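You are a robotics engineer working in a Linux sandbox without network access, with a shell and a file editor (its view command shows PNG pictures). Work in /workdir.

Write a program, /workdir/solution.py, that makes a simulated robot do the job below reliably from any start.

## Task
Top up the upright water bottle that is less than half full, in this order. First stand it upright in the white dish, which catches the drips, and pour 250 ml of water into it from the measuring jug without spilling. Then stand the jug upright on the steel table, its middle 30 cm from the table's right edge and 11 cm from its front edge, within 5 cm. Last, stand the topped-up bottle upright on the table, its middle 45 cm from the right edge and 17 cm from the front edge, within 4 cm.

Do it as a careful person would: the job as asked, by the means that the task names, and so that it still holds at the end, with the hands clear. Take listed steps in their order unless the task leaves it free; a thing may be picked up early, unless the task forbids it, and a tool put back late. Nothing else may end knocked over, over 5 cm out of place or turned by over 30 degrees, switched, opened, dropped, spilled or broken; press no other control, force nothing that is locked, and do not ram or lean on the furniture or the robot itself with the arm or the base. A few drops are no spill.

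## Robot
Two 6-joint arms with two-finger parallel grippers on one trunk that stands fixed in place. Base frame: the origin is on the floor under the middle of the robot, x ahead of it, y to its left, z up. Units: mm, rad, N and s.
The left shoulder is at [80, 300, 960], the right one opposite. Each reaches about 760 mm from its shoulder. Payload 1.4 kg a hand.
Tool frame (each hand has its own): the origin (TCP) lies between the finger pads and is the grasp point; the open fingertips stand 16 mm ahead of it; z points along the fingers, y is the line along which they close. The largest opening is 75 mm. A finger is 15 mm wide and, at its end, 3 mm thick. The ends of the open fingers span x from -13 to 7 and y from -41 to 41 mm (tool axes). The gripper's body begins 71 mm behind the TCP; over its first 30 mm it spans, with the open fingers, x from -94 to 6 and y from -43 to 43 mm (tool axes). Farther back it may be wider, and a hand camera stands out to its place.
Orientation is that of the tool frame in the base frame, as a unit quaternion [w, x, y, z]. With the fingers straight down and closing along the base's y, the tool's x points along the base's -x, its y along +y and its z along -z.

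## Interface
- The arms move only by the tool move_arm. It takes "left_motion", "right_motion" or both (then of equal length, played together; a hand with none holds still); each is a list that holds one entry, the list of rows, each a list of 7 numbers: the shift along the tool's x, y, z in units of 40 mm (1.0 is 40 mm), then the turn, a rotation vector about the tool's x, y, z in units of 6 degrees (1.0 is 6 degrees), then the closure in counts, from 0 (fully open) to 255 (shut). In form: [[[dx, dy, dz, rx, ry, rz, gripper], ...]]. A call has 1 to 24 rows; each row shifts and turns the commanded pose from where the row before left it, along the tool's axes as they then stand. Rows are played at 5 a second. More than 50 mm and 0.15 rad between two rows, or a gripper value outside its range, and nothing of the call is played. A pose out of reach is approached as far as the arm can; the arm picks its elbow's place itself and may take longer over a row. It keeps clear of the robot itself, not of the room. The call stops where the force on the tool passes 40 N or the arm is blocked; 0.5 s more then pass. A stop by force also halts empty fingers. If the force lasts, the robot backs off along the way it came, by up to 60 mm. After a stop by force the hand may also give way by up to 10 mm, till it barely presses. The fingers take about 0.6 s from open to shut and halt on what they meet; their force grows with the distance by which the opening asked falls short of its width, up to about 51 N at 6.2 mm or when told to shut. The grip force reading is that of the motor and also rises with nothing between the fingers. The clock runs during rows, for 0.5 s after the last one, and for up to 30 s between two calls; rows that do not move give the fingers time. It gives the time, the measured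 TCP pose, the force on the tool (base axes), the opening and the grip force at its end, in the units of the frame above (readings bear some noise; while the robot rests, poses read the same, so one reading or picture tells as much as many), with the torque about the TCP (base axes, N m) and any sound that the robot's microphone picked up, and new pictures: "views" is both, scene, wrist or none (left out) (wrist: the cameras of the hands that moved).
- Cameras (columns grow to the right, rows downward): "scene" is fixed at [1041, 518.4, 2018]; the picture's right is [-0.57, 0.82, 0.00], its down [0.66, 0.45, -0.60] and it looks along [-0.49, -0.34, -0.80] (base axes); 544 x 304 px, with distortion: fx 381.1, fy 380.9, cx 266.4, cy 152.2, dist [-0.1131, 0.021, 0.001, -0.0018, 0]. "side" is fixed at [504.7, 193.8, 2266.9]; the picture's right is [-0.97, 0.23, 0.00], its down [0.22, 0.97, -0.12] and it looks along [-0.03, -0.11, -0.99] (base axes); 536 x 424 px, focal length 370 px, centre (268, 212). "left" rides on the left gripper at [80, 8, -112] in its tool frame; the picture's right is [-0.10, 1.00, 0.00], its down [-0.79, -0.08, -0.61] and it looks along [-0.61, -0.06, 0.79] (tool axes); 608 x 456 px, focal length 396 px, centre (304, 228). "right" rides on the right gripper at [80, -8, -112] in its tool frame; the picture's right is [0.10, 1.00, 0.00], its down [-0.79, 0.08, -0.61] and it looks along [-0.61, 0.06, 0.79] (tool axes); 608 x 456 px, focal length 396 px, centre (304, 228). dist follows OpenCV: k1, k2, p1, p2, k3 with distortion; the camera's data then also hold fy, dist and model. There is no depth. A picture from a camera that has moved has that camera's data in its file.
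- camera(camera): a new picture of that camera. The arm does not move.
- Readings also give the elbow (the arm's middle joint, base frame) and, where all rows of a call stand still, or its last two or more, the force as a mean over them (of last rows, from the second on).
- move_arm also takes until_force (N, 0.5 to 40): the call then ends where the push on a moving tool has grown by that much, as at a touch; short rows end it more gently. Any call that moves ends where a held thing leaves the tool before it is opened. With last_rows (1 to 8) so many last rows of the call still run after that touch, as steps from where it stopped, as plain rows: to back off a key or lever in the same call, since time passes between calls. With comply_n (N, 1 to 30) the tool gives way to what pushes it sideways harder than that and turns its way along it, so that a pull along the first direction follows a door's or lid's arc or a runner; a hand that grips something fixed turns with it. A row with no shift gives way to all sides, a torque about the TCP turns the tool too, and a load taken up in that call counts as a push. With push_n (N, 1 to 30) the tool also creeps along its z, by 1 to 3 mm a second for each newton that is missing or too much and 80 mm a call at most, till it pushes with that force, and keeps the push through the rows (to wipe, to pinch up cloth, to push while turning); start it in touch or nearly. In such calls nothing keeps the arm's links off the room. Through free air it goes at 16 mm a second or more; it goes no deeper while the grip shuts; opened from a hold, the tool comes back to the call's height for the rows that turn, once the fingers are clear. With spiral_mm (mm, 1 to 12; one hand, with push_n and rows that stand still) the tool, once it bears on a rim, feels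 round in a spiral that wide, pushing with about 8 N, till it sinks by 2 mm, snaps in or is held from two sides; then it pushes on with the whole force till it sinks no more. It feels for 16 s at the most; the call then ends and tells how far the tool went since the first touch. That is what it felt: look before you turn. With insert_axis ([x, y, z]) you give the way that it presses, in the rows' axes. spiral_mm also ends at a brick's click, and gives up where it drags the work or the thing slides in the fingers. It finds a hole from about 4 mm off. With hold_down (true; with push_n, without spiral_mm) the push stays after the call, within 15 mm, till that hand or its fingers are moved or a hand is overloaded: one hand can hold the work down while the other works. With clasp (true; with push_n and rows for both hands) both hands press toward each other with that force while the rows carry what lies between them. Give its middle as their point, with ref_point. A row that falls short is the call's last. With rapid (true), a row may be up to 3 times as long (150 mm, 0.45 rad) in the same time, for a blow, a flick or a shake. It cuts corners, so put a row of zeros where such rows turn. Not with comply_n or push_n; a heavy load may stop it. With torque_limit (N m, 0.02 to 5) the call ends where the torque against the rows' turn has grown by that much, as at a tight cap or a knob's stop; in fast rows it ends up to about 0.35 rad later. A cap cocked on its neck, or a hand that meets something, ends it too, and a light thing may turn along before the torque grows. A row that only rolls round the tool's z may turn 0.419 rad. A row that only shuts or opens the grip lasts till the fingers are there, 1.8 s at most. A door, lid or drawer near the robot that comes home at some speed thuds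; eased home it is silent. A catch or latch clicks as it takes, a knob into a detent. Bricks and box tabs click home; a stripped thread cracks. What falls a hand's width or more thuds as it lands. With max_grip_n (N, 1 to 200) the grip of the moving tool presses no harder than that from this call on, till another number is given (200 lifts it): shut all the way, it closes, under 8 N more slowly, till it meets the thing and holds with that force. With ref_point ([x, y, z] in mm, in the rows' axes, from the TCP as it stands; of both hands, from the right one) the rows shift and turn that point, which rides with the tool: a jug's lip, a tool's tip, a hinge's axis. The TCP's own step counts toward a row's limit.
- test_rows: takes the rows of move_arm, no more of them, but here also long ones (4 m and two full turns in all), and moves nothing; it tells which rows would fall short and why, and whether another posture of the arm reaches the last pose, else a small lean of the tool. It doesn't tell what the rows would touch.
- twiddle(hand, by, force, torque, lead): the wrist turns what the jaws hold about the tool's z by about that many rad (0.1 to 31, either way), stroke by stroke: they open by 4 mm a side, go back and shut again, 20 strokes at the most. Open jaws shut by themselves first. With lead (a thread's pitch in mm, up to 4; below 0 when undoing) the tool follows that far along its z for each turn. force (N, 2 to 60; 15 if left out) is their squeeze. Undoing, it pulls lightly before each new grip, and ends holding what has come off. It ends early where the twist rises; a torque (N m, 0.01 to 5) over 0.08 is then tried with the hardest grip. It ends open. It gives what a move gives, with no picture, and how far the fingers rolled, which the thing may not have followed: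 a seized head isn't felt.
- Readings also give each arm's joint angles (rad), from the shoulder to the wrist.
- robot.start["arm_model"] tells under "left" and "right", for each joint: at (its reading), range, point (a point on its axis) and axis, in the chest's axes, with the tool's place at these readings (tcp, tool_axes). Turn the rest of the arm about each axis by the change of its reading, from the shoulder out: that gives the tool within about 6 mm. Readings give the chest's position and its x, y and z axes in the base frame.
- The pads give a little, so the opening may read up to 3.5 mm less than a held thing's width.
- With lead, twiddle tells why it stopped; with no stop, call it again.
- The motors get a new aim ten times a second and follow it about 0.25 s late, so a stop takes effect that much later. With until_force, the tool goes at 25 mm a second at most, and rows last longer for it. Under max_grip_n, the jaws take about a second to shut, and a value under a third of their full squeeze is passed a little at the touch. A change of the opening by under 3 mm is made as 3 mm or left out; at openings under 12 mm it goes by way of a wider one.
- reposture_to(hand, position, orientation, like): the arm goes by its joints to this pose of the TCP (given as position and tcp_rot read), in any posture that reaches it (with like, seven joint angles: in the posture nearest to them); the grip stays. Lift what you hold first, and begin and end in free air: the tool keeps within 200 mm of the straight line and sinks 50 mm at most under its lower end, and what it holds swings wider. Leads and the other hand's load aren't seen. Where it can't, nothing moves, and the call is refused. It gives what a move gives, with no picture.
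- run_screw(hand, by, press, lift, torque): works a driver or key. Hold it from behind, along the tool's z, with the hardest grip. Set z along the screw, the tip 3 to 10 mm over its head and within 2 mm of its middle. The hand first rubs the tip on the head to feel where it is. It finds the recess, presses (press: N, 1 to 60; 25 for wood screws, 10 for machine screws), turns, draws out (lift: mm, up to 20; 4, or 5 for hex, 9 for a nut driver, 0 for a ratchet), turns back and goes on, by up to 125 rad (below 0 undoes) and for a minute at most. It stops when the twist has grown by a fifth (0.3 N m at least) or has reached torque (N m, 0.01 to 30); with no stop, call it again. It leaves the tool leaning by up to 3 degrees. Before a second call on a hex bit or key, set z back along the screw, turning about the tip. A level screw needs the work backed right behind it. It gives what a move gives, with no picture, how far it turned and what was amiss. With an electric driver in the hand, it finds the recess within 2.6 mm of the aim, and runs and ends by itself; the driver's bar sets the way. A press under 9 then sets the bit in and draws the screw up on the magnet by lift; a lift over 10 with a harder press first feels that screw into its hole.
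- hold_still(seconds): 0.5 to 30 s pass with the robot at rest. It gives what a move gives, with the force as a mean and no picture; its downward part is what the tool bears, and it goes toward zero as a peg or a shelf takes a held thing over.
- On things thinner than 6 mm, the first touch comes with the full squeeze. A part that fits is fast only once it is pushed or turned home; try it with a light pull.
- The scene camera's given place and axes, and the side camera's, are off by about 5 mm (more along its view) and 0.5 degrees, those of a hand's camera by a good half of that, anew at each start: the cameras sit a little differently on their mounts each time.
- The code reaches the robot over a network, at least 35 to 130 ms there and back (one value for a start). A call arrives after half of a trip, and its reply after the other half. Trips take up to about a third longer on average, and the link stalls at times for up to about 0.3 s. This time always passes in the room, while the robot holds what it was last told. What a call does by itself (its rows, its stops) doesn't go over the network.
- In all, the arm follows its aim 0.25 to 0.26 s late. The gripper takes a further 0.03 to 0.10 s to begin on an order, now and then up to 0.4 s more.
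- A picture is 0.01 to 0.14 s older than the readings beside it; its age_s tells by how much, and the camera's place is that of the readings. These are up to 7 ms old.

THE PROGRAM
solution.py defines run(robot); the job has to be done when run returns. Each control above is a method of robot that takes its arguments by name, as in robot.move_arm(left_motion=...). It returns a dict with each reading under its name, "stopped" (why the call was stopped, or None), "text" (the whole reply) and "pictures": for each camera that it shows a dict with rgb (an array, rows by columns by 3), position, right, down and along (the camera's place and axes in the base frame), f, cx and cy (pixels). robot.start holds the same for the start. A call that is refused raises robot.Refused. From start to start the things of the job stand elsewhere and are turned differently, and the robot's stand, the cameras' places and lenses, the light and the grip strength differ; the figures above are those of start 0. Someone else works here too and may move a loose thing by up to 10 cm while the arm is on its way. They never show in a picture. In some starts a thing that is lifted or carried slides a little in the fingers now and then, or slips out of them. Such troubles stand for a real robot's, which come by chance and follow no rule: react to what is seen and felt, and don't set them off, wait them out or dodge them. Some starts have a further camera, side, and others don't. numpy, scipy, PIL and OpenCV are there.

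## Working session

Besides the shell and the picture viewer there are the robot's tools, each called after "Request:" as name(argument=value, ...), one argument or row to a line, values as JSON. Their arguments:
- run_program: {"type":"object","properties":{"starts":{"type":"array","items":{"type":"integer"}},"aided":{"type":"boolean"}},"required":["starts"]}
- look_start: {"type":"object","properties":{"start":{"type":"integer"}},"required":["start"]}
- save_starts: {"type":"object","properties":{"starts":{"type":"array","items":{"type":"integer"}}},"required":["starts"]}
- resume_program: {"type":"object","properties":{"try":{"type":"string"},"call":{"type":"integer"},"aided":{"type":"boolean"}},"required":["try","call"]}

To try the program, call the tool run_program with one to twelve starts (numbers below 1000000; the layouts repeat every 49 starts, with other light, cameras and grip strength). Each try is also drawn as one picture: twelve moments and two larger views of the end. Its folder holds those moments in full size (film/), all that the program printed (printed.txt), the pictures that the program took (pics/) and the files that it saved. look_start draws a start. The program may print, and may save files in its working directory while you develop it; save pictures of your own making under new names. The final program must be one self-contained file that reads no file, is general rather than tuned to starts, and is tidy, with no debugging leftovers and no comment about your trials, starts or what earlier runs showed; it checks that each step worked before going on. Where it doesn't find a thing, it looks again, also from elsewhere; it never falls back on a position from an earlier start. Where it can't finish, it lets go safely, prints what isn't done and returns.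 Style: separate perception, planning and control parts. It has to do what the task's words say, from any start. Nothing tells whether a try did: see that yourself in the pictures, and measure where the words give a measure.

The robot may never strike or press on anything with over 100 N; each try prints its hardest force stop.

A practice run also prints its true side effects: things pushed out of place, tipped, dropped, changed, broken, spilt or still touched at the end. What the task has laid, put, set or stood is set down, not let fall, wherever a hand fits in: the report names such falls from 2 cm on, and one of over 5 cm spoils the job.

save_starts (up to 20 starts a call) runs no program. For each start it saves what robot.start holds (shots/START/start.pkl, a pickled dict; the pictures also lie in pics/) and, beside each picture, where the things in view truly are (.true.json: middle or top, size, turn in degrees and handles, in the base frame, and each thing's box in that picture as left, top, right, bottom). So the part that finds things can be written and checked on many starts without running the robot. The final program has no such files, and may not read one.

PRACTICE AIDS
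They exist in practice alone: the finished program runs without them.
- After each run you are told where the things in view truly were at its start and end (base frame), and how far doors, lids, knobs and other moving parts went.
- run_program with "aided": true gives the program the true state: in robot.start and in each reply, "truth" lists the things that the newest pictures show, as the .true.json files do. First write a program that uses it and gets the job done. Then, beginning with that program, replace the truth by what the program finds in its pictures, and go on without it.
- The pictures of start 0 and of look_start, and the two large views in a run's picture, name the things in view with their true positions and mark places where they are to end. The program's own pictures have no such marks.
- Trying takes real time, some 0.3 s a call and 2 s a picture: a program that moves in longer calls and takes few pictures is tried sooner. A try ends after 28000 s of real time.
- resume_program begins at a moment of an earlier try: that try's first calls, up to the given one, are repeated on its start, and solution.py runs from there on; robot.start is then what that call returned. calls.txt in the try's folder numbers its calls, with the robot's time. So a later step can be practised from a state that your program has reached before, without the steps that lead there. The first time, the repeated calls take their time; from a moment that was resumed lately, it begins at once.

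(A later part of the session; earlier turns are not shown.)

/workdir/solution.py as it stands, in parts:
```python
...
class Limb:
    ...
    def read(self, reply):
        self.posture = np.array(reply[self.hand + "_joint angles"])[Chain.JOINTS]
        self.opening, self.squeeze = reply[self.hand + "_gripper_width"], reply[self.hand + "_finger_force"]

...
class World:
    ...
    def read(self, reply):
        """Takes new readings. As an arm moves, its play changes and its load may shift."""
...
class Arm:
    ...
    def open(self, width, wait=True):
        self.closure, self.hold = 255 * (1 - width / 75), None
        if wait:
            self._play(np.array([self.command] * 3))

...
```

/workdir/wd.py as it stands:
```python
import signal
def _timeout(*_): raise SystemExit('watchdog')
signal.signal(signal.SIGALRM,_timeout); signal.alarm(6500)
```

```bash
cd /workdir; cat src/50_world.py src/55_lookout.py
```

```text
# ======================================================================================
# Perception: one estimate of the things' poses and of the errors of both arms
# ======================================================================================

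TABLE_HEIGHT = 890.0


def variances(shift, turn):
    """The covariance of a pose from its standard deviations in mm and degrees."""
    return np.diag(np.r_[np.broadcast_to(shift, 3), rad(np.broadcast_to(turn, 3))] ** 2)


class Limb:
    """One arm: its readings, its load, and the errors of its base, joints, play and camera mount."""
    BASE, JOINTS, PLAY, MOUNT = (slice(k, k + 6) for k in range(0, 24, 6))
    PLAY_SPREAD = variances(2, 0.4)
    SPREAD = block_diag(variances(5, 0.5), np.diag(rad([0.8, 1, 1, 2.6, 2.3, 2.7]) ** 2), PLAY_SPREAD,
                        variances(2.5, 0.4))
    WRIST_DROOP, UNREAD_SAG = rad(1.5), 0.1
    FINGER_BALLS = np.array([(0, 2, 7, 9), (-6, 5, -14, 16), (-20, 4, -46, 28)])  # x, y, z, radius
    HAND_BALLS = np.array([(-44, 0, -100, 58), (83, 0, -121, 30), (35, 0, -120, 30), (-43, 0, -165, 45)])

    def __init__(self, hand, start, block):
        self.hand, self.block = hand, block
        chest = pose(start["chest position"], nearest_rotation(np.transpose(start["chest axes"])))
        self.chain = Chain(start["arm_model"][hand], chest)
        self.shoulder = self.chain.points[0]
        self.error = np.zeros(24)
        self.error[self.JOINTS][3] = self.WRIST_DROOP
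        self.weight, self.centre = 0.0, np.zeros(3)
        self.lead = 0.0  # of the command, to bear the weight
        self.read(start)
        self.lens = Picture(hand, start["pictures"][hand])
        self.mount = inverse(self.chain.forward(self.posture)[0]) @ self.lens.frame

    def read(self, reply):
        self.posture = np.array(reply[self.hand + "_joint angles"])[Chain.JOINTS]
        self.opening, self.squeeze = reply[self.hand + "_gripper_width"], reply[self.hand + "_finger_force"]

    def _part(self, which):
        return nudged(np.eye(4), self.error[which])

    def _base(self):
        return pose(self.shoulder) @ self._part(self.BASE) @ pose(-self.shoulder)

    def _offsets(self, posture):
        sag = self.weight * self.chain.sag(posture, self.centre) if self.weight else 0
        return self.error[self.JOINTS] - self.UNREAD_SAG * sag

    def _forward(self, posture):
        posture = self.posture if posture is None else posture
        tool, points, axes = self.chain.forward(posture + self._offsets(posture))
        return self._base() @ tool @ self._part(self.PLAY), points, axes

    def tool(self, posture=None):
        """Where the tool truly is at a read posture, by default the present one."""
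        return self._forward(posture)[0]

    def camera(self, posture=None):
        return self.tool(posture) @ self.mount @ self._part(self.MOUNT)

    def solve(self, tools):
        """The postures that have to be read for these true tool poses, and their misses."""
        postures, misses = self.chain.solve(inverse(self._base()) @ tools @ inverse(self._part(self.PLAY)))
        return postures - self._offsets(postures), misses

    def balls(self, posture=None, opening=None):
        """Balls that enclose the hand and the arm."""
        tool, points, _ = self._forward(posture)
        finger = self.FINGER_BALLS + (0, (self.opening if opening is None else opening) / 2, 0, 0)
        hand = np.r_[finger, finger * (1, -1, 1, 1), self.HAND_BALLS]
        elbow, wrist = points[..., 2, :], points[..., 3, :]
        arm = [wrist + (elbow - wrist) * share for share in (0, 0.33, 0.67, 1)]
        return Balls(np.concatenate([apply(tool, hand[:, :3]), np.stack(arm, -2)], -2), np.r_[hand[:, 3], [48] * 4])

    def effects(self, on_camera):
        """How each error moves the tool, or the camera, along the room's axes."""
        tool, points, axes = self._forward(None)
        return np.c_[adjoint(pose(self.shoulder)), np.c_[np.cross(points, axes), axes].T, adjoint(tool),
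                     adjoint(self.camera()) * on_camera]


class Thing:
    """A thing's frame is given in the room, or in the tool of the limb that holds it."""

    def __init__(self, name, shape, block):
        self.name, self.shape, self.block = name, shape, block
        self.frame, self.holder = np.eye(4), None
        self.found = self.sure = False
        self.first_eye = None  # from where it was found, till a look from elsewhere confirms it

    @property
    def pose(self):
        return self.holder.tool() @ self.frame if self.holder else self.frame

    @property
    def spot(self):
        return origin(self.pose)

    def sighted(self, eye, anew):
        if anew and not self.holder:
            self.found, self.sure, self.first_eye = True, False, eye
        elif self.shape is not BARE_JUG and (self.first_eye is None or norm(eye - self.first_eye) > 80):
            self.sure, self.first_eye = True, None

    def slide(self, size):
        """The covariance of a held thing's slide, which turns it about the fingers."""
        lever = adjoint(inverse(self.frame))
        return size ** 2 * lever @ variances((2.5, 0.5, 2.5), (0.6, 2.2, 2)) @ lever.T


class World:
    """An extended Kalman filter over the errors of the limbs and the poses of the things."""
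    SOUGHT_CORNER = (475, -530)  # the middle of the area in which the table's corner is sought

    def __init__(self, start):
        self.limbs = {hand: Limb(hand, start, slice(24 * k, 24 * k + 24)) for k, hand in enumerate(HANDS)}
        shapes = {"table": TABLE, "dish": DISH, "bottle": BOTTLE, "jug": BARE_JUG}
        self.table, self.dish, self.bottle, self.jug = (
            Thing(name, shapes[name], slice(48 + 6 * k, 54 + 6 * k)) for k, name in enumerate(shapes))
        self.loose = [self.dish, self.bottle, self.jug]
        self.spread = block_diag(Limb.SPREAD, Limb.SPREAD, np.eye(24))
        self.clock = start["clock"]
        self.place_table(self.SOUGHT_CORNER, 0)
        self.table.found = False

    def other(self, limb):
        return next(other for other in self.limbs.values() if other is not limb)

    def held_by(self, limb):
        return next((thing for thing in self.loose if thing.holder is limb), None)

    def read(self, reply):
        """Takes new readings. As an arm moves, its play changes and its load may shift."""
        self.clock = reply["clock"]
        for limb in self.limbs.values():
            before = limb.posture
            limb.read(reply)
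            kept = np.exp(-norm(limb.posture - before) / 0.7)
            play = np.arange(len(self.spread))[limb.block][Limb.PLAY]
            limb.error[Limb.PLAY] *= kept
            self.spread[play] *= kept
            self.spread[:, play] *= kept
            self.spread[np.ix_(play, play)] += (1 - kept ** 2) * Limb.PLAY_SPREAD
            if self.held_by(limb):
                self.loosen(self.held_by(limb), (1 - kept) * self.held_by(limb).slide(0.7))

    def loosen(self, thing, spread):
        self.spread[thing.block, thing.block] += spread

    def place(self, thing, frame, spread, holder=None):
        """Sets a thing's pose anew, with no ties to the other estimates."""
        thing.frame, thing.holder, thing.found, thing.sure = frame, holder, True, holder is not None
        self.spread[thing.block], self.spread[:, thing.block] = 0, 0
        self.loosen(thing, spread)

    def place_table(self, corner, deviation):
        self.place(self.table, pose((corner[0], corner[1], TABLE_HEIGHT)),
                   variances((deviation, deviation, 0.2), (0.02, 0.02, 0.1)))

    def stand(self, thing, spot, yaw, deviation):
        """Notes that a thing stands near this spot: on the table, or the bottle in the dish."""
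        height = TABLE_HEIGHT + (DISH.FLOOR[2] if thing is self.bottle and self.over_dish(spot) else 0)
        self.place(thing, standing((spot[0], spot[1], height), yaw), variances(
            (deviation, deviation, 0.7), (0.3, 0.3, 0.5 if thing.shape.ROUND else min(deviation, 15))))

    def turn(self, thing, yaw, deviation):
        """Notes how a standing thing is turned."""
        change = standing((0, 0, 0), yaw - yaw_of(thing.frame))
        thing.frame = thing.frame @ change
        self.spread[thing.block] = adjoint(change).T @ self.spread[thing.block]
        self.spread[:, thing.block] = self.spread[:, thing.block] @ adjoint(change)
        self.loosen(thing, variances(0, (0, 0, deviation)))

    def attach(self, thing, limb, seat):
        """Notes that the fingers have shut on a thing, and have turned and centred it as at the seat,
        which is a pose of the tool in the thing's frame."""
        tool = limb.tool()
        turn = bearing(tool[:3, 1]) - bearing((thing.pose @ seat)[:3, 1])
        frame = inverse(tool) @ standing(origin(tool), turn) @ shifted(thing.pose, -origin(tool))
        self.place(thing, shifted(frame, apply(frame, origin(seat)) * (0, -1, 0)), variances(0.5, 0.5), limb)
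        self.loosen(thing, thing.slide(1))

    def over_dish(self, spot):
        return self.dish.found and apart(spot, self.dish.spot) < DISH.SLACK + 12

    def expectation(self, limb, thing):
        """The thing's pose in the limb's camera, and how each error changes it."""
        effects = np.zeros((6, len(self.spread)))
        effects[:, limb.block] -= limb.effects(on_camera=True)
        if thing.holder:
            effects[:, thing.holder.block] += thing.holder.effects(on_camera=False)
        effects = adjoint(inverse(thing.pose)) @ effects
        effects[:, thing.block] = np.eye(6)
        return inverse(limb.camera()) @ thing.pose, effects

    def forecast(self, limb, thing):
        """The thing's pose in the limb's camera, with its covariance."""
        frame, effects = self.expectation(limb, thing)
        return frame, effects @ self.spread @ effects.T + self._fit_spread(thing, frame)

    def _fit_spread(self, thing, frame, share=1.0, again=False):
        """The errors that all of a fit's points have in common; the distance is told by the size.
        A picture taken again from the same place repeats them, and so adds little to distance and lean."""
        if thing is self.table:
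            return variances(0.7, 0.15)
        lean = 1.6 if again and not thing.holder else 0.5
        spread = variances(0.5, (lean, lean, 0.8 if thing.holder else 2.0))
        sight = origin(inverse(frame)) * (0.05 if again else 0.006 / max(share, 0.4) ** 2)
        spread[:3, :3] += np.outer(sight, sight)
        return spread

    def absorb(self, limb, thing, fit, again=False):
        total = np.zeros(len(self.spread))
        for _ in range(3):
            frame, effects = self.expectation(limb, thing)
            spread = effects @ self.spread @ effects.T + self._fit_spread(thing, frame, fit.share, again)
            gain = self.spread @ effects.T @ np.linalg.inv(np.eye(6) + fit.information @ spread)
            change = gain @ (fit.pull + fit.information @ (step_between(frame, fit.frame) + effects @ total)) - total
            total += change
            for each in self.limbs.values():
                each.error += change[each.block]
            for each in [self.table, *self.loose]:
                each.frame = nudged(each.frame, change[each.block])
        self.spread -= gain @ fit.information @ effects @ self.spread
        self.spread = (self.spread + self.spread.T) / 2


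WORK_LOW, WORK_HIGH = np.array([10.0, 70.0, 0.0]), np.array([310.0, 850.0, 0.0])  # from the table's corner


def rating(fit):
    return fit.score * min(fit.share / 0.7, 1) ** 0.5 if fit else -1


def corner_rating(fit):
    """The faintest of the corner's lines counts as much as all of them together."""
    return np.sqrt(max(rating(fit), 0) * max(fit.kind_scores[CORNER.KINDS].min(), 0)) if fit else 0


class Gauge:
    """Reads the water level in the bottle, whose surface shows lighter than what lies above and below it.
    Each picture comes with the bottle's pose in the camera."""
    LEVELS = np.arange(12.0, 196.0)
    ARC = rad(np.r_[-70:71:5, 120:241:12])  # round the surface, from where it shows uppermost
    CLEAR_STEP = 0.12

    def __init__(self):
        self.first_votes = np.zeros(len(self.LEVELS))
        self.first = self.level = None
        self.reference = None

    def _edges(self, frame):
        """For each level, points on the edge of the surface."""
        eye = origin(inverse(frame))
        angles = bearing(eye) + np.pi * (eye[2] > self.LEVELS)[:, None] + self.ARC
        radii = BOTTLE.radius_at(self.LEVELS) - BOTTLE.WALL
        return apply(frame, heading(angles) * radii[:, None, None] + self.LEVELS[:, None, None] * UP)

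    def _steps(self, picture, edges):
        """How much lighter it is just inside each level's surface than just outside."""
        lightness = picture.sample(picture.pixels(edges))[..., :2].mean(-1)
        kernel = np.r_[np.ones(4), 0, -np.ones(4)][:, None] / 4
        return cv2.filter2D(lightness, -1, kernel, borderType=cv2.BORDER_REPLICATE) * np.sign(np.cos(self.ARC))

    def note(self, picture, frame, blockers):
        """Counts one more picture toward the level before pouring, when the bottle is less than half full."""
        if self.first is None:
            edges = self._edges(frame)
            seen = cv2.erode(np.uint8(picture.sees(edges, blockers)), np.ones((9, 1)))
            self.first_votes += np.median((self._steps(picture, edges) * seen)[:, np.abs(self.ARC) < 0.9], 1)
            low = BOTTLE.volume(self.LEVELS) < BOTTLE.volumes[-1] / 2
            self.level = self.LEVELS[np.argmax(self.first_votes * low)]

    def start(self, picture, frame):
        """Takes the picture that later ones from the same place are compared with."""
        self.first = self.level if self.first is None else self.first
        self.reference = self._steps(picture, self._edges(frame))

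    def votes(self, picture, frame, levels):
        """How well these levels agree with the picture, up to 1. An edge that was there before counts less."""
        steps = self._steps(picture, self._edges(frame))
        plain, new = (np.clip(each / self.CLEAR_STEP, -1, 1).mean(1) for each in (steps, steps - self.reference))
        return np.interp(levels, self.LEVELS, 0.4 * plain + 0.6 * new, right=0)

    @property
    def poured(self):
        return 0.0 if self.first is None else BOTTLE.volume(self.level) - BOTTLE.volume(self.first)


class Transfer:
    """Follows the water from the jug to the bottle. What stands above the lip drains off at a known rate,
    so each guess at what the jug held gives a course of the level. The pictures choose among the guesses."""
    GUESSES = np.arange(950.0, 0.0, -2.0)
    CHANGE_COSTS = 0.025 * np.abs(GUESSES - GUESSES[:, None])  # in votes, of going over to another guess
    DRAIN_TIME, FAINT_VOTE = 3.6, 0.1

    def __init__(self, gauge, clock):
        self.gauge, self.clock, self.volume = gauge, clock, BOTTLE.volume(gauge.level)
        self.amounts, self.scores = np.zeros((2, len(self.GUESSES)))
        self.held = self.moved = self.flow = 0.0  # by the best guess
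        self.faint_looks = 0  # in a row

    def follow(self, picture, frame, tilt, clock):
        heads = np.maximum(self.GUESSES - self.amounts - JUG.capacity(tilt), 0)
        lasting = np.exp((self.clock - clock) / self.DRAIN_TIME)
        self.amounts, self.clock = self.amounts + heads * (1 - lasting), clock
        levels = BOTTLE.level(self.volume + self.amounts)
        votes = self.gauge.votes(picture, frame, levels)
        votes = np.where(self.amounts > 0, votes, np.maximum(votes, self.FAINT_VOTE))
        self.scores = (self.scores - self.CHANGE_COSTS).max(1) + votes
        best = np.argmax(self.scores)
        self.held, self.moved, self.gauge.level = self.GUESSES[best], self.amounts[best], levels[best]
        self.flow = heads[best] * lasting / self.DRAIN_TIME
        self.faint_looks = self.faint_looks + 1 if votes[best] < self.FAINT_VOTE else 0


class Lookout:
    """Brings the world up to date with pictures from the hand cameras."""
    FAIR = {"table": 0.35, "dish": 0.28, "bottle": 0.17, "jug": 0.17}  # scores of a fit that is believed
    NEW = {"table": 0.26, "dish": 0.36, "bottle": 0.28, "jug": 0.23}  # ratings of one in a new place
    SURE = {"table": 0.39, "dish": 0.45, "bottle": 0.34, "jug": 0.3}  # and of one that needs no search for a better
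    NUDGE = 130.0  # how far from its place a thing is sought again
    STARTLING = 4.5  # standard deviations

    def __init__(self, robot, world):
        self.robot, self.world, self.gauge = robot, world, Gauge()
        self.yaw_votes = np.zeros(len(YAWS))

    def picture(self, limb, scale=1.0):
        return Picture(limb.hand, self.robot.camera(camera=limb.hand)["pictures"][limb.hand], limb.opening, scale)

    def find_table(self, limb):
        """Seeks the table's front right corner. A faint one is not sure till another look agrees."""
        world, table, picture = self.world, self.world.table, self.picture(limb)
        frame, spread = world.forecast(limb, table)
        spread[:2, :2] += 20 ** 2 * np.eye(2)
        fit = max((fit_shape(picture, CORNER, frame @ pose(offset), spread, self._blockers(limb, table), tries=3)
                   for offset in lattice(range(-80, 81, 40), range(-80, 81, 40))), key=corner_rating)
        if corner_rating(fit) < self.NEW["table"]:
            return
        again = self._refit(limb, picture, table, CORNER, fit) if table.found else None
        agrees = rating(again) > rating(fit) - 0.08 and again.surprise < self.STARTLING
        if not agrees:
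            world.place_table(origin(limb.camera() @ fit.frame), 80)
        world.absorb(limb, table, fit)
        table.sure = agrees or corner_rating(fit) > self.SURE["table"]

    def look(self, limb, things):
        """Takes a picture and tells which of the things it shows. Known ones go first, for they tell
        where the camera is."""
        picture = self.picture(limb)
        known, new = ([thing for thing in things if thing.found == found] for found in (True, False))
        seen = [thing for thing in known if self.locate(limb, picture, thing)]
        self.track(limb, picture, self.world.table)
        return seen + [thing for thing in new if self.locate(limb, picture, thing)]

    def glance(self, limb, thing):
        """A look at what lies right before the limb's own fingers."""
        return self.track(limb, self.picture(limb, 0.5), thing)

    def track(self, limb, picture, thing, again=False, least=0.0):
        """Refines a thing's pose where it is expected. Gives the fit's score, or 0 if it wasn't seen there.
        again tells that the thing was just seen from this very place."""
        fit = self._fit_in_place(limb, picture, thing, thing.shape, 0 if again else 3)
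        if not fit or fit.score < max(self.FAIR[thing.name], least) or fit.surprise > self.STARTLING:
            return 0.0
        self.world.absorb(limb, thing, fit, again)
        return fit.score

    def locate(self, limb, picture, thing):
        """Like track, but also finds a thing that is new, has been moved or has slid in the fingers."""
        world = self.world
        if thing.sure and picture.sees(apply(inverse(limb.camera()) @ thing.pose, thing.shape.skin)).mean() < 0.35:
            return False
        shape = BARE_JUG if thing is world.jug and not thing.holder else thing.shape
        fit = self._fit_in_place(limb, picture, thing, shape, 3) if thing.found else None
        fit = None if fit and fit.share < 0.3 else fit
        anew = bool(fit) and fit.surprise > self.STARTLING
        if anew or rating(fit) < self.SURE[thing.name]:
            other = self._fit_slid(limb, picture, thing) if thing.holder else self._search(limb, picture, thing, shape)
            if rating(other) > max(rating(fit) + 0.03, self.NEW[thing.name]):
                fit = self._refit(limb, picture, thing, shape, other) if thing.found else None
                anew = rating(fit) < rating(other) - 0.04 or fit.surprise > self.STARTLING
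                fit = other if anew else fit
        if rating(fit) < (self.NEW if anew else self.FAIR)[thing.name]:
            return False
        if anew and thing.sure and not thing.holder and apart(origin(limb.camera() @ fit.frame), thing.spot) < 15:
            return True
        if anew:
            self._restart(limb, thing, fit)
        if shape is BARE_JUG:
            self._find_handle(limb, picture, fit)
            fit = self._refit(limb, picture, thing, thing.shape, fit, level=True) or fit
        world.absorb(limb, thing, fit)
        thing.sighted(origin(limb.camera()), anew)
        if thing is world.bottle and thing.sure:
            self.gauge.note(picture, inverse(limb.camera()) @ thing.pose, self._blockers(limb, thing))
        return True

    def _blockers(self, limb, thing):
        world, back = self.world, inverse(limb.camera())
        opaque = [other for other in (world.dish, world.bottle) if other.found and other is not thing]
        return [(world.other(limb).balls(), back)] + [(other.shape, back @ other.pose) for other in opaque]

    def _fit_in_place(self, limb, picture, thing, shape, tries):
        """With no tries, the contours are only drawn to the nearest edges."""
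        frame, spread = self.world.forecast(limb, thing)
        blockers = self._blockers(limb, thing)
        if not tries:
            return refine_fit(picture, shape, frame, spread, np.zeros(6), blockers)
        return fit_shape(picture, shape, frame, spread, blockers, tries)

    def _refit(self, limb, picture, thing, shape, fit, level=False):
        """A fit once more, under the present estimate. A round thing's turn is taken from that."""
        frame, spread = self.world.forecast(limb, thing)
        turn = standing((0, 0, 0), yaw_of(inverse(fit.frame) @ frame) if level or shape.ROUND else 0.0)
        return refine_fit(picture, shape, frame, spread, step_between(frame, fit.frame @ turn),
                          self._blockers(limb, thing))

    def _fit_slid(self, limb, picture, thing):
        frame, spread = self.world.forecast(limb, thing)
        return fit_shape(picture, thing.shape, frame, spread + thing.slide(3), self._blockers(limb, thing), tries=5)

    def _search(self, limb, picture, thing, shape):
        world, blockers = self.world, self._blockers(limb, thing)
        low, high = world.table.spot + WORK_LOW, world.table.spot + WORK_HIGH
        if thing.found and thing.first_eye is None:
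            low, high = np.maximum(low, thing.spot - self.NUDGE), np.minimum(high, thing.spot + self.NUDGE)
        turn = np.degrees(np.sqrt(np.linalg.eigvalsh(world.forecast(limb, world.table)[1][3:, 3:]).max()))
        fits = []
        for frame in scan(picture, shape, inverse(limb.camera()) @ pose(UP * TABLE_HEIGHT), low, high, blockers, 4):
            spread = variances(3, (turn, turn, 0.1))
            spread[:3, :3] += np.outer(*[origin(inverse(frame)) * 0.02] * 2)
            fit = fit_shape(picture, shape, frame, spread, blockers, tries=2)
            if fit and fit.share > 0.55 and tinted_share(picture, shape, fit.frame, blockers) > 0.8:
                fits.append(fit)
        return max(fits, key=rating, default=None)

    def _restart(self, limb, thing, fit):
        """Lets go of the earlier estimate of a thing's pose."""
        if thing.holder:
            self.world.loosen(thing, thing.slide(3))
            return
        frame = limb.camera() @ fit.frame
        if thing is self.world.jug:
            thing.shape, self.yaw_votes = BARE_JUG, 0 * self.yaw_votes
        self.world.stand(thing, origin(frame), yaw_of(frame), 40)

    def _find_handle(self, limb, picture, fit):
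        """Notes how the standing jug is turned, once the pictures of it agree on that."""
        jug = self.world.jug
        if jug.shape is JUG and not jug.sure:
            self.yaw_votes = 0.25 * (np.abs(wrap(YAWS - yaw_of(jug.pose))) < rad(15))
        unturned = fit.frame @ standing((0, 0, 0), -yaw_of(limb.camera() @ fit.frame))
        self.yaw_votes = 0.7 * self.yaw_votes + yaw_votes(picture, unturned, self._blockers(limb, jug))
        yaw = YAWS[np.argmax(self.yaw_votes)]
        lead = self.yaw_votes.max() - self.yaw_votes[np.abs(wrap(YAWS - yaw)) > rad(24)].max()
        if lead > 0.3 and (jug.shape is BARE_JUG or abs(wrap(yaw - yaw_of(jug.pose))) > rad(10)):
            jug.shape = JUG
            self.world.turn(jug, yaw, 5)
```

```bash
cd /workdir; cat build.sh; ./build.sh; awk 'length>120{print FILENAME": "FNR}' solution.py; wc -l solution.py; python3 - <<'E'
import ast,re
s=open('solution.py').read(); t=ast.parse(s)
names=set()
for n in ast.walk(t):
    if isinstance(n,(ast.FunctionDef,ast.ClassDef)): names.add(n.name)
    if isinstance(n,ast.Assign):
        for g in n.targets:
            for m in ast.walk(g):
                if isinstance(m,ast.Name): names.add(m.id)
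                if isinstance(m,ast.Attribute): names.add(m.attr)
for n in sorted(names):
    if len(re.findall(r'\b'+re.escape(n)+r'\b',s))<2: print('once',n)
E
grep -n -i "open(\|pickle\|truth\|start [0-9]\|trial\|debug" solution.py; cp solution.py /tmp/final_v1.py; cat t51.py
```

```text
#!/bin/bash
# ./build.sh [extra dev files]  -> solution.py ; with no args the final file
cd /workdir
if [ $# -eq 0 ]; then cat src/*.py > solution.py; else cat wd.py src/*.py "$@" > solution.py; fi
python3 -m py_compile solution.py && wc -l solution.py
2315 solution.py
2315 solution.py
1720:    def open(self, width, wait=True):
1800:        self.arms[limb].open(opening, wait=False)
1843:        arm.open(grip.opening, wait=False)
1878:        arm.open(grip.opening)
"jug level before and after, by the dark line"
from rec import *
LEV=np.arange(20.,110.,.25);ARC=rad(np.arange(-70,71,2.))
def jv(z):
    zz=np.arange(0,z,.05);return (np.pi*(47.4+.0675*zz)**2).sum()*.05/1000
def level(R,n):
    E=R['est'][n];F=inverse(E['cam'])@E['poses']['jug'];P=pic(R,n);eye=origin(inverse(F));out=[]
    if P.sees(apply(F,JUG.skin)).mean()<.8 or norm(eye[:2])>480:return
    for k in (1,0):
        A=apply(F,heading(bearing(eye)+k*np.pi+ARC)*(47.4+.0675*LEV)[:,None,None]+LEV[:,None,None]*UP)
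        S=P.sample(P.pixels(A)).mean(-1);r=(np.roll(S,8,0)+np.roll(S,-8,0))/2-S
        out.append(np.median(r,1)[10:-10])
    v=np.convolve(out[0]+out[1],np.ones(3)/3,'same');return LEV[10:-10][v.argmax()]
for d in sys.argv[1:]:
    R=record('runs/'+d);a=[];b=[];lv=None
    for n,E in R['est'].items():
        if 'jug' in E['poses'] and not E['bare'] and tilt_of(E['poses']['jug'])<rad(1.0) and abs(origin(E['poses']['jug'])[2]-890)<2:
            z=level(R,n)
            if z:(a if (E['level'] or 0)<90 else b).append(z);lv=E['level']
    print(d,a,b,'lv',lv,'jug ml %.0f -> lost %.0f'%(jv(np.median(a))-jv(82.5)+625,jv(np.median(a))-jv(np.median(b))) if a and b else '')
```

Request:
run_program(
  starts=[39,40,41,42,43,44,45,46],
)

```text
start 39: the program ran to its end; ended at 274 s after 261 calls; force stops 0; side effects: none; picture: runs/028_start39/film.png
truly, at the start (base frame, mm): part-filled water bottle middle [601.0, 135.0, 1007.0], turned 111.0 degrees; dish top [603.0, 2.0, 894.0], turned -1.0 degrees; measuring jug middle [557.0, -195.0, 962.0], turned 30.0 degrees; filling table apron top [585.0, 120.0, 890.0], turned -90.0 degrees; white plastic dish middle [603.0, 2.0, 910.0], turned -1.0 degrees; pump switch middle [634.0, -519.0, 1179.0], turned to -0.0 degrees (shut 0.0, open 90.0); sediment filter bowl middle [664.0, -627.0, 756.0], turned -90.0 degrees
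truly, at the end (base frame, mm): part-filled water bottle middle [653.0, -74.0, 1007.0], turned 91.0 degrees; dish top [589.0, 10.0, 894.0], turned -5.0 degrees; measuring jug middle [584.0, -232.0, 962.0], turned -81.0 degrees; white plastic dish middle [589.0, 10.0, 910.0], turned -5.0 degrees; plastic bottle middle [845.0, 75.0, 963.0], turned -107.0 degrees; plastic bottle middle [896.0, 11.0, 922.0], turned -109.0 degrees; plastic bottle middle [930.0, 215.0, 1032.0], turned -97.0 degrees; plastic bottle middle [906.0, -44.0, 957.0], turned 100.0 degrees; plastic bottle middle [926.0, -167.0, 900.0], turned -105.0 degrees; plastic bottle middle [980.0, 102.0, 1040.0], turned 64.0 degrees; pump switch middle [634.0, -519.0, 1179.0], turned to -0.0 degrees (shut 0.0, open 90.0); crushed bottle middle [1009.0, 158.0, 1060.0], turned 82.0 degrees; bottle cap middle [896.0, -244.0, 847.0], turned -90.0 degrees
truly, parts that move: pump switch turns from 0 (shut) to 90 (open) degrees: -0 at the start, -0 to -0 on the way, -0 at the end; right filling tap turns from 0 (shut) to 90 (open) degrees: 90 at the start, 90 to 90 on the way, 90 at the end
Done: poured 252 ml.

start 40: the program ran to its end; ended at 225 s after 233 calls; force stops 0; side effects: none; picture: runs/028_start40/film.png
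truly, at the start (base frame, mm): part-filled water bottle middle [717.0, 60.0, 1007.0], turned -46.0 degrees; dish top [620.0, -69.0, 894.0], turned 84.0 degrees; measuring jug middle [634.0, -327.0, 962.0], turned -72.0 degrees; filling table apron top [635.0, 70.0, 890.0], turned -90.0 degrees; white plastic dish middle [620.0, -69.0, 910.0], turned 84.0 degrees
truly, at the end (base frame, mm): part-filled water bottle middle [716.0, -129.0, 1007.0], turned -67.0 degrees; dish top [620.0, -69.0, 894.0], turned 85.0 degrees; measuring jug middle [639.0, -283.0, 962.0], turned -88.0 degrees; filling table apron top [635.0, 70.0, 890.0], turned -90.0 degrees; white plastic dish middle [620.0, -69.0, 910.0], turned 85.0 degrees; plastic bottle middle [895.0, 25.0, 963.0], turned -107.0 degrees; plastic bottle middle [946.0, -39.0, 922.0], turned -109.0 degrees; plastic bottle middle [956.0, -94.0, 957.0], turned 100.0 degrees; plastic bottle middle [976.0, -217.0, 900.0], turned -105.0 degrees; plastic bottle middle [980.0, 165.0, 1032.0], turned -97.0 degrees; pump switch middle [684.0, -569.0, 1179.0], turned to -0.0 degrees (shut 0.0, open 90.0); plastic bottle middle [1030.0, 52.0, 1040.0], turned 64.0 degrees; bottle cap middle [946.0, -294.0, 847.0], turned -90.0 degrees; bottle cap middle [945.0, -328.0, 847.0], turned -90.0 degrees
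truly, parts that move: pump switch turns from 0 (shut) to 90 (open) degrees: -0 at the start, -0 to -0 on the way, -0 at the end; right filling tap turns from 0 (shut) to 90 (open) degrees: 90 at the start, 90 to 90 on the way, 90 at the end
Setback: the load has slid in the right hand
Setback: the right arm stopped: stopped (right hand): the held thing left the tool; the commanded pose is now the measured one
Done: poured 246 ml.

start 41: the program ran to its end; ended at 304 s after 296 calls; force stops 0; side effects: spilled 19 ml or g; something was spilt; picture: runs/028_start41/film.png
truly, at the start (base frame, mm): part-filled water bottle middle [554.0, 180.0, 1007.0], turned -9.0 degrees; dish top [497.0, 5.0, 894.0], turned 144.0 degrees; measuring jug middle [633.0, -185.0, 962.0], turned -176.0 degrees; filling table apron top [535.0, 170.0, 890.0], turned -90.0 degrees; white plastic dish middle [497.0, 5.0, 910.0], turned 144.0 degrees; pump switch middle [584.0, -469.0, 1179.0], turned to -0.0 degrees (shut 0.0, open 90.0); sediment filter bowl middle [614.0, -577.0, 756.0], turned -90.0 degrees
truly, at the end (base frame, mm): part-filled water bottle middle [605.0, -22.0, 1007.0], turned -49.0 degrees; dish top [497.0, 5.0, 894.0], turned 144.0 degrees; measuring jug middle [533.0, -182.0, 962.0], turned -75.0 degrees; filling table apron top [535.0, 170.0, 890.0], turned -90.0 degrees; white plastic dish middle [497.0, 5.0, 910.0], turned 144.0 degrees; plastic bottle middle [795.0, 126.0, 961.0], turned -107.0 degrees; plastic bottle middle [846.0, 60.0, 922.0], turned -109.0 degrees; plastic bottle middle [855.0, 6.0, 957.0], turned 99.0 degrees; plastic bottle middle [878.0, 263.0, 1031.0], turned -95.0 degrees; plastic bottle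 middle [876.0, -118.0, 900.0], turned -105.0 degrees; plastic bottle middle [929.0, 151.0, 1039.0], turned 61.0 degrees; pump switch middle [584.0, -469.0, 1179.0], turned to -0.0 degrees (shut 0.0, open 90.0); crushed bottle middle [959.0, 208.0, 1059.0], turned 83.0 degrees
truly, parts that move: pump switch turns from 0 (shut) to 90 (open) degrees: -0 at the start, -0 to -0 on the way, -0 at the end; right filling tap turns from 0 (shut) to 90 (open) degrees: 90 at the start, 90 to 90 on the way, 90 at the end
Setback: the load has slid in the right hand
Setback: the right arm stopped: stopped (right hand): the held thing left the tool; the commanded pose is now the measured one
Done: poured 251 ml.

start 42: the program ran to its end; ended at 259 s after 245 calls; force stops 0; side effects: none; picture: runs/028_start42/film.png
truly, at the start (base frame, mm): part-filled water bottle middle [618.0, 130.0, 1007.0], turned 56.0 degrees; dish top [579.0, -10.0, 894.0], turned 87.0 degrees; measuring jug middle [572.0, -213.0, 962.0], turned 174.0 degrees; filling table apron top [585.0, 120.0, 890.0], turned -90.0 degrees; white plastic dish middle [579.0, -10.0, 910.0], turned 87.0 degrees; sediment filter bowl middle [664.0, -627.0, 756.0], turned -90.0 degrees
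truly, at the end (base frame, mm): part-filled water bottle middle [656.0, -81.0, 1007.0], turned 30.0 degrees; dish top [579.0, -10.0, 894.0], turned 88.0 degrees; measuring jug middle [585.0, -234.0, 962.0], turned -82.0 degrees; filling table apron top [585.0, 120.0, 890.0], turned -90.0 degrees; white plastic dish middle [579.0, -10.0, 910.0], turned 88.0 degrees; plastic bottle middle [845.0, 75.0, 963.0], turned -107.0 degrees; plastic bottle middle [896.0, 11.0, 922.0], turned -109.0 degrees; plastic bottle middle [930.0, 215.0, 1032.0], turned -97.0 degrees; plastic bottle middle [906.0, -44.0, 957.0], turned 100.0 degrees; plastic bottle middle [926.0, -167.0, 900.0], turned -105.0 degrees; pump switch middle [634.0, -519.0, 1179.0], turned to -0.0 degrees (shut 0.0, open 90.0); plastic bottle middle [980.0, 102.0, 1040.0], turned 64.0 degrees; bottle cap middle [896.0, -244.0, 847.0], turned -90.0 degrees; crushed bottle middle [1009.0, 158.0, 1060.0], turned 82.0 degrees; plastic bottle middle [971.0, 248.0, 986.0], turned 78.0 degrees
truly, parts that move: left filling tap turns from 0 (shut) to 90 (open) degrees: 0 at the start, 0 to 0 on the way, 0 at the end; pump switch turns from 0 (shut) to 90 (open) degrees: -0 at the start, -0 to -0 on the way, -0 at the end; right filling tap turns from 0 (shut) to 90 (open) degrees: 90 at the start, 90 to 90 on the way, 90 at the end
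Setback: the left arm stopped: stopped in row 4 (left hand): the held thing left the tool; the commanded pose is now the measured one
Done: poured 246 ml.

start 43: the program ran to its end; ended at 246 s after 231 calls; force stops 0; side effects: none; picture: runs/028_start43/film.png
truly, at the start (base frame, mm): part-filled water bottle middle [546.0, 117.0, 1007.0], turned -110.0 degrees; dish top [540.0, -3.0, 894.0], turned -175.0 degrees; measuring jug middle [502.0, -210.0, 962.0], turned 105.0 degrees; white plastic dish middle [540.0, -3.0, 910.0], turned -175.0 degrees
truly, at the end (base frame, mm): part-filled water bottle middle [610.0, -86.0, 1007.0], turned -140.0 degrees; dish top [540.0, -3.0, 894.0], turned -175.0 degrees; measuring jug middle [536.0, -230.0, 962.0], turned -80.0 degrees; filling table apron top [535.0, 120.0, 890.0], turned -90.0 degrees; white plastic dish middle [540.0, -3.0, 910.0], turned -175.0 degrees; plastic bottle middle [795.0, 75.0, 963.0], turned -107.0 degrees; plastic bottle middle [846.0, 11.0, 922.0], turned -109.0 degrees; plastic bottle middle [880.0, 215.0, 1032.0], turned -97.0 degrees; plastic bottle middle [856.0, -44.0, 957.0], turned 100.0 degrees; plastic bottle middle [876.0, -167.0, 900.0], turned -105.0 degrees; plastic bottle middle [930.0, 102.0, 1040.0], turned 64.0 degrees; pump switch middle [584.0, -519.0, 1179.0], turned to -0.0 degrees (shut 0.0, open 90.0); crushed bottle middle [959.0, 158.0, 1060.0], turned 82.0 degrees; bottle cap middle [846.0, -244.0, 847.0], turned -90.0 degrees
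truly, parts that move: pump switch turns from 0 (shut) to 90 (open) degrees: -0 at the start, -0 to -0 on the way, -0 at the end; right filling tap turns from 0 (shut) to 90 (open) degrees: 90 at the start, 90 to 90 on the way, 90 at the end
Done: poured 254 ml.

start 44: the program ran to its end; ended at 232 s after 221 calls; force stops 0; side effects: none; picture: runs/028_start44/film.png
truly, at the start (base frame, mm): part-filled water bottle middle [621.0, 181.0, 1007.0], turned 177.0 degrees; dish top [495.0, 60.0, 894.0], turned -90.0 degrees; measuring jug middle [499.0, -180.0, 962.0], turned -99.0 degrees; filling table apron top [535.0, 170.0, 890.0], turned -90.0 degrees; white plastic dish middle [495.0, 60.0, 910.0], turned -90.0 degrees; pump switch middle [584.0, -469.0, 1179.0], turned to -0.0 degrees (shut 0.0, open 90.0); sediment filter bowl middle [614.0, -577.0, 756.0], turned -90.0 degrees
truly, at the end (base frame, mm): part-filled water bottle middle [598.0, -19.0, 1007.0], turned 138.0 degrees; dish top [495.0, 60.0, 894.0], turned -90.0 degrees; measuring jug middle [537.0, -185.0, 962.0], turned -75.0 degrees; filling table apron top [535.0, 170.0, 890.0], turned -90.0 degrees; white plastic dish middle [495.0, 60.0, 910.0], turned -90.0 degrees; plastic bottle middle [795.0, 125.0, 963.0], turned -107.0 degrees; plastic bottle middle [846.0, 61.0, 922.0], turned -109.0 degrees; plastic bottle middle [856.0, 6.0, 957.0], turned 100.0 degrees; plastic bottle middle [876.0, -117.0, 900.0], turned -105.0 degrees; plastic bottle middle [880.0, 265.0, 1032.0], turned -97.0 degrees; pump switch middle [584.0, -469.0, 1179.0], turned to -0.0 degrees (shut 0.0, open 90.0); plastic bottle middle [930.0, 152.0, 1040.0], turned 64.0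 degrees
truly, parts that move: pump switch turns from 0 (shut) to 90 (open) degrees: -0 at the start, -0 to -0 on the way, -0 at the end; right filling tap turns from 0 (shut) to 90 (open) degrees: 90 at the start, 90 to 90 on the way, 90 at the end
Done: poured 248 ml.

start 45: the program ran to its end; ended at 308 s after 281 calls; force stops 0; side effects: none; picture: runs/028_start45/film.png
truly, at the start (base frame, mm): part-filled water bottle middle [657.0, 165.0, 1007.0], turned -76.0 degrees; dish top [576.0, 29.0, 894.0], turned 71.0 degrees; measuring jug middle [635.0, -201.0, 962.0], turned 40.0 degrees; filling table apron top [585.0, 170.0, 890.0], turned -90.0 degrees; white plastic dish middle [576.0, 29.0, 910.0], turned 71.0 degrees; sediment filter bowl middle [664.0, -577.0, 756.0], turned -90.0 degrees
truly, at the end (base frame, mm): part-filled water bottle middle [652.0, -26.0, 1007.0], turned -97.0 degrees; dish top [557.0, 42.0, 894.0], turned 75.0 degrees; measuring jug middle [586.0, -181.0, 962.0], turned -76.0 degrees; filling table apron top [585.0, 170.0, 890.0], turned -90.0 degrees; white plastic dish middle [557.0, 42.0, 910.0], turned 75.0 degrees; plastic bottle middle [845.0, 125.0, 963.0], turned -107.0 degrees; plastic bottle middle [896.0, 61.0, 922.0], turned -109.0 degrees; plastic bottle middle [906.0, 6.0, 957.0], turned 100.0 degrees; plastic bottle middle [926.0, -117.0, 900.0], turned -105.0 degrees; plastic bottle middle [980.0, 152.0, 1040.0], turned 64.0 degrees; plastic bottle middle [930.0, 265.0, 1032.0], turned -97.0 degrees; plastic bottle middle [998.0, 134.0, 977.0], turned -117.0 degrees
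truly, parts that move: pump switch turns from 0 (shut) to 90 (open) degrees: -0 at the start, -0 to -0 on the way, -0 at the end; right filling tap turns from 0 (shut) to 90 (open) degrees: 90 at the start, 90 to 90 on the way, 90 at the end
Setback: the left arm stopped: stopped (left hand): the held thing left the tool; the commanded pose is now the measured one
Done: poured 245 ml.

start 46: the program ran to its end; ended at 272 s after 250 calls; force stops 0; side effects: none; picture: runs/028_start46/film.png
truly, at the start (base frame, mm): part-filled water bottle middle [660.0, 122.0, 1007.0], turned 61.0 degrees; dish top [545.0, 10.0, 894.0], turned -90.0 degrees; measuring jug middle [670.0, -185.0, 962.0], turned 92.0 degrees; filling table apron top [585.0, 120.0, 890.0], turned -90.0 degrees; white plastic dish middle [545.0, 10.0, 910.0], turned -90.0 degrees; pump switch middle [634.0, -519.0, 1179.0], turned to -0.0 degrees (shut 0.0, open 90.0); sediment filter bowl middle [664.0, -627.0, 756.0], turned -90.0 degrees
truly, at the end (base frame, mm): part-filled water bottle middle [651.0, -70.0, 1007.0], turned 35.0 degrees; dish top [545.0, 10.0, 894.0], turned -90.0 degrees; measuring jug middle [584.0, -230.0, 962.0], turned -82.0 degrees; filling table apron top [585.0, 120.0, 890.0], turned -90.0 degrees; white plastic dish middle [545.0, 10.0, 910.0], turned -90.0 degrees; plastic bottle middle [845.0, 75.0, 963.0], turned -107.0 degrees; plastic bottle middle [896.0, 11.0, 922.0], turned -109.0 degrees; plastic bottle middle [906.0, -44.0, 957.0], turned 100.0 degrees; plastic bottle middle [926.0, -167.0, 900.0], turned -105.0 degrees; plastic bottle middle [930.0, 215.0, 1032.0], turned -97.0 degrees; pump switch middle [634.0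, -519.0, 1179.0], turned to -0.0 degrees (shut 0.0, open 90.0); plastic bottle middle [980.0, 102.0, 1040.0], turned 64.0 degrees
truly, parts that move: pump switch turns from 0 (shut) to 90 (open) degrees: -0 at the start, -0 to -0 on the way, -0 at the end; right filling tap turns from 0 (shut) to 90 (open) degrees: 90 at the start, 90 to 90 on the way, 90 at the end
Done: poured 245 ml.
```

```bash
cd /workdir; ls runs/028_start41 | head; ls runs/028_start41/pics | wc -l; sed -n 1,8p runs/028_start41/calls.txt | cut -c1-250; grep -n -i "left the tool" runs/028_start4[0125]/calls.txt | cut -c1-300
```

```text
calls.txt
film
film.png
pics
printed.txt
solution.py
180
1 1.8 s move_arm
2 3.6 s move_arm
3 7.6 s move_arm
4 7.6 s camera
5 13.5 s move_arm
6 13.6 s camera
7 19.0 s move_arm
8 19.0 s camera
```

View /workdir/runs/028_start41/film.png

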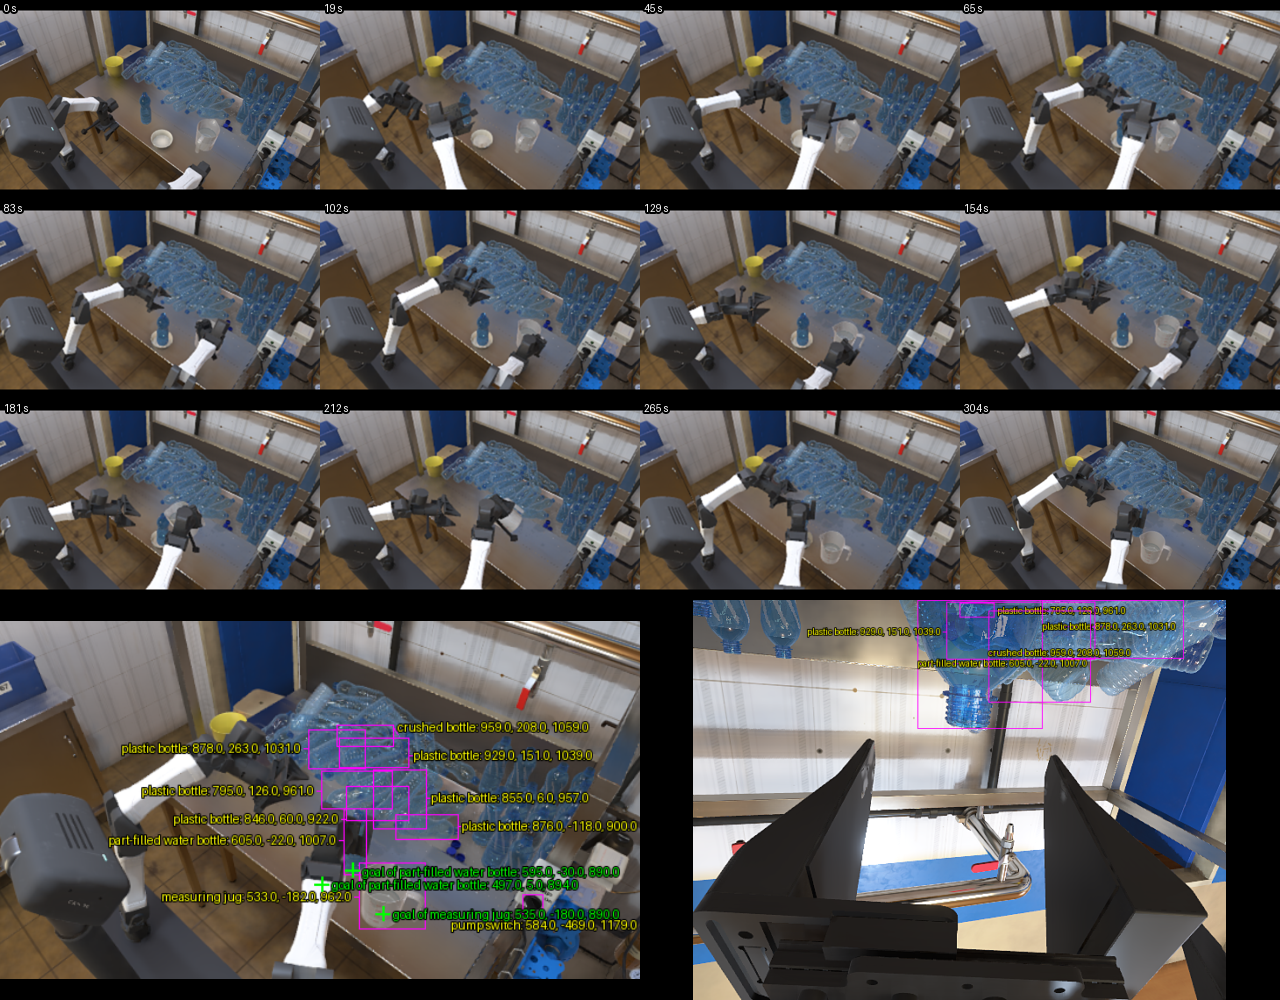

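```bash
cd /workdir; awk '$2>80 && $2<175' runs/028_start41/calls.txt | awk '{printf "%s %s %s | ",$1,$2,substr($4,1,4)}'; echo; ls runs/028_start41/pics | grep png | tr '\n' ' '; ls runs/028_start41/film; cat runs/028_start41/printed.txt
```

```text
45 83.4 move | 46 84.6 move | 47 86.0 move | 48 87.6 move | 49 87.6 came | 50 90.4 move | 51 94.6 move | 52 94.6 came | 53 95.2 came | 54 97.3 move | 55 97.3 came | 56 97.8 came | 57 99.1 move | 58 99.9 move | 59 100.6 move | 60 102.4 move | 61 103.3 repo | 62 104.1 repo | 63 104.8 repo | 64 105.6 repo | 65 106.4 repo | 66 107.2 repo | 67 108.0 repo | 68 108.7 repo | 69 108.8 came | 70 111.1 repo | 71 112.1 repo | 72 113.1 repo | 73 113.2 came | 74 114.6 repo | 75 115.4 repo | 76 116.2 repo | 77 117.0 repo | 78 117.7 repo | 79 118.5 repo | 80 119.3 repo | 81 120.1 repo | 82 120.8 repo | 83 121.6 repo | 84 122.4 repo | 85 123.2 repo | 86 124.0 repo | 87 125.8 move | 88 127.0 move | 89 128.8 move | 90 133.4 move | 91 133.4 came | 92 136.6 move | 93 140.7 move | 94 140.7 came | 95 141.2 came | 96 143.1 move | 97 143.1 came | 98 143.5 came | 99 144.8 move | 100 146.7 move | 101 147.5 repo | 102 148.3 repo | 103 149.1 repo | 104 149.8 repo | 105 150.6 repo | 106 151.4 repo | 107 151.4 came | 108 154.1 repo | 109 155.0 repo | 110 156.0 repo | 111 156.0 came | 112 157.5 repo | 113 158.3 repo | 114 159.1 repo | 115 159.9 repo | 116 160.7 repo | 117 161.5 repo | 118 162.3 repo | 119 163.0 repo | 120 163.9 repo | 121 164.7 repo | 122 165.4 repo | 123 165.5 came | 124 168.0 repo | 125 168.8 repo | 126 169.8 repo | 127 170.7 repo | 128 171.5 repo | 129 172.4 repo | 130 173.2 repo | 131 174.1 repo | 
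000_left.png 000_right.png 000_scene.png 000_side.png 005_right.png 008_right.png 011_right.png 014_left.png 016_left.png 020_right.png 021_left.png 024_right.png 025_left.png 031_right.png 034_right.png 041_right.png 045_left.png 046_right.png 049_left.png 050_right.png 062_left.png 066_left.png 067_right.png 070_left.png 071_right.png 086_left.png 090_left.png 111_right.png 115_left.png 116_right.png 118_left.png 119_right.png 129_left.png 134_left.png 147_left.png 159_left.png 163_left.png 164_left.png 166_left.png 169_left.png 171_left.png 173_left.png 175_left.png 177_left.png 179_left.png 181_left.png 183_left.png 185_left.png 187_left.png 189_left.png 192_left.png 194_left.png 196_left.png 198_left.png 200_left.png 202_left.png 204_left.png 206_left.png 208_left.png 210_left.png 212_left.png 215_left.png 217_left.png 219_left.png 221_left.png 223_left.png 225_left.png 227_left.png 229_left.png 231_left.png 233_left.png 235_left.png 237_left.png 242_left.png 244_left.png 253_left.png 266_left.png 274_left.png 279_left.png 280_right.png 282_left.png 283_right.png 297_left.png 300_left.png 301_right.png 303_left.png 304_right.png 314_left.png 322_left.png 331_left.png 00_0s.png
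01_19s.png
02_45s.png
03_65s.png
04_83s.png
05_102s.png
06_129s.png
07_154s.png
08_181s.png
09_212s.png
10_265s.png
11_304s.png
Setback: the load has slid in the right hand
Setback: the right arm stopped: stopped (right hand): the held thing left the tool; the commanded pose is now the measured one
Done: poured 251 ml.
```

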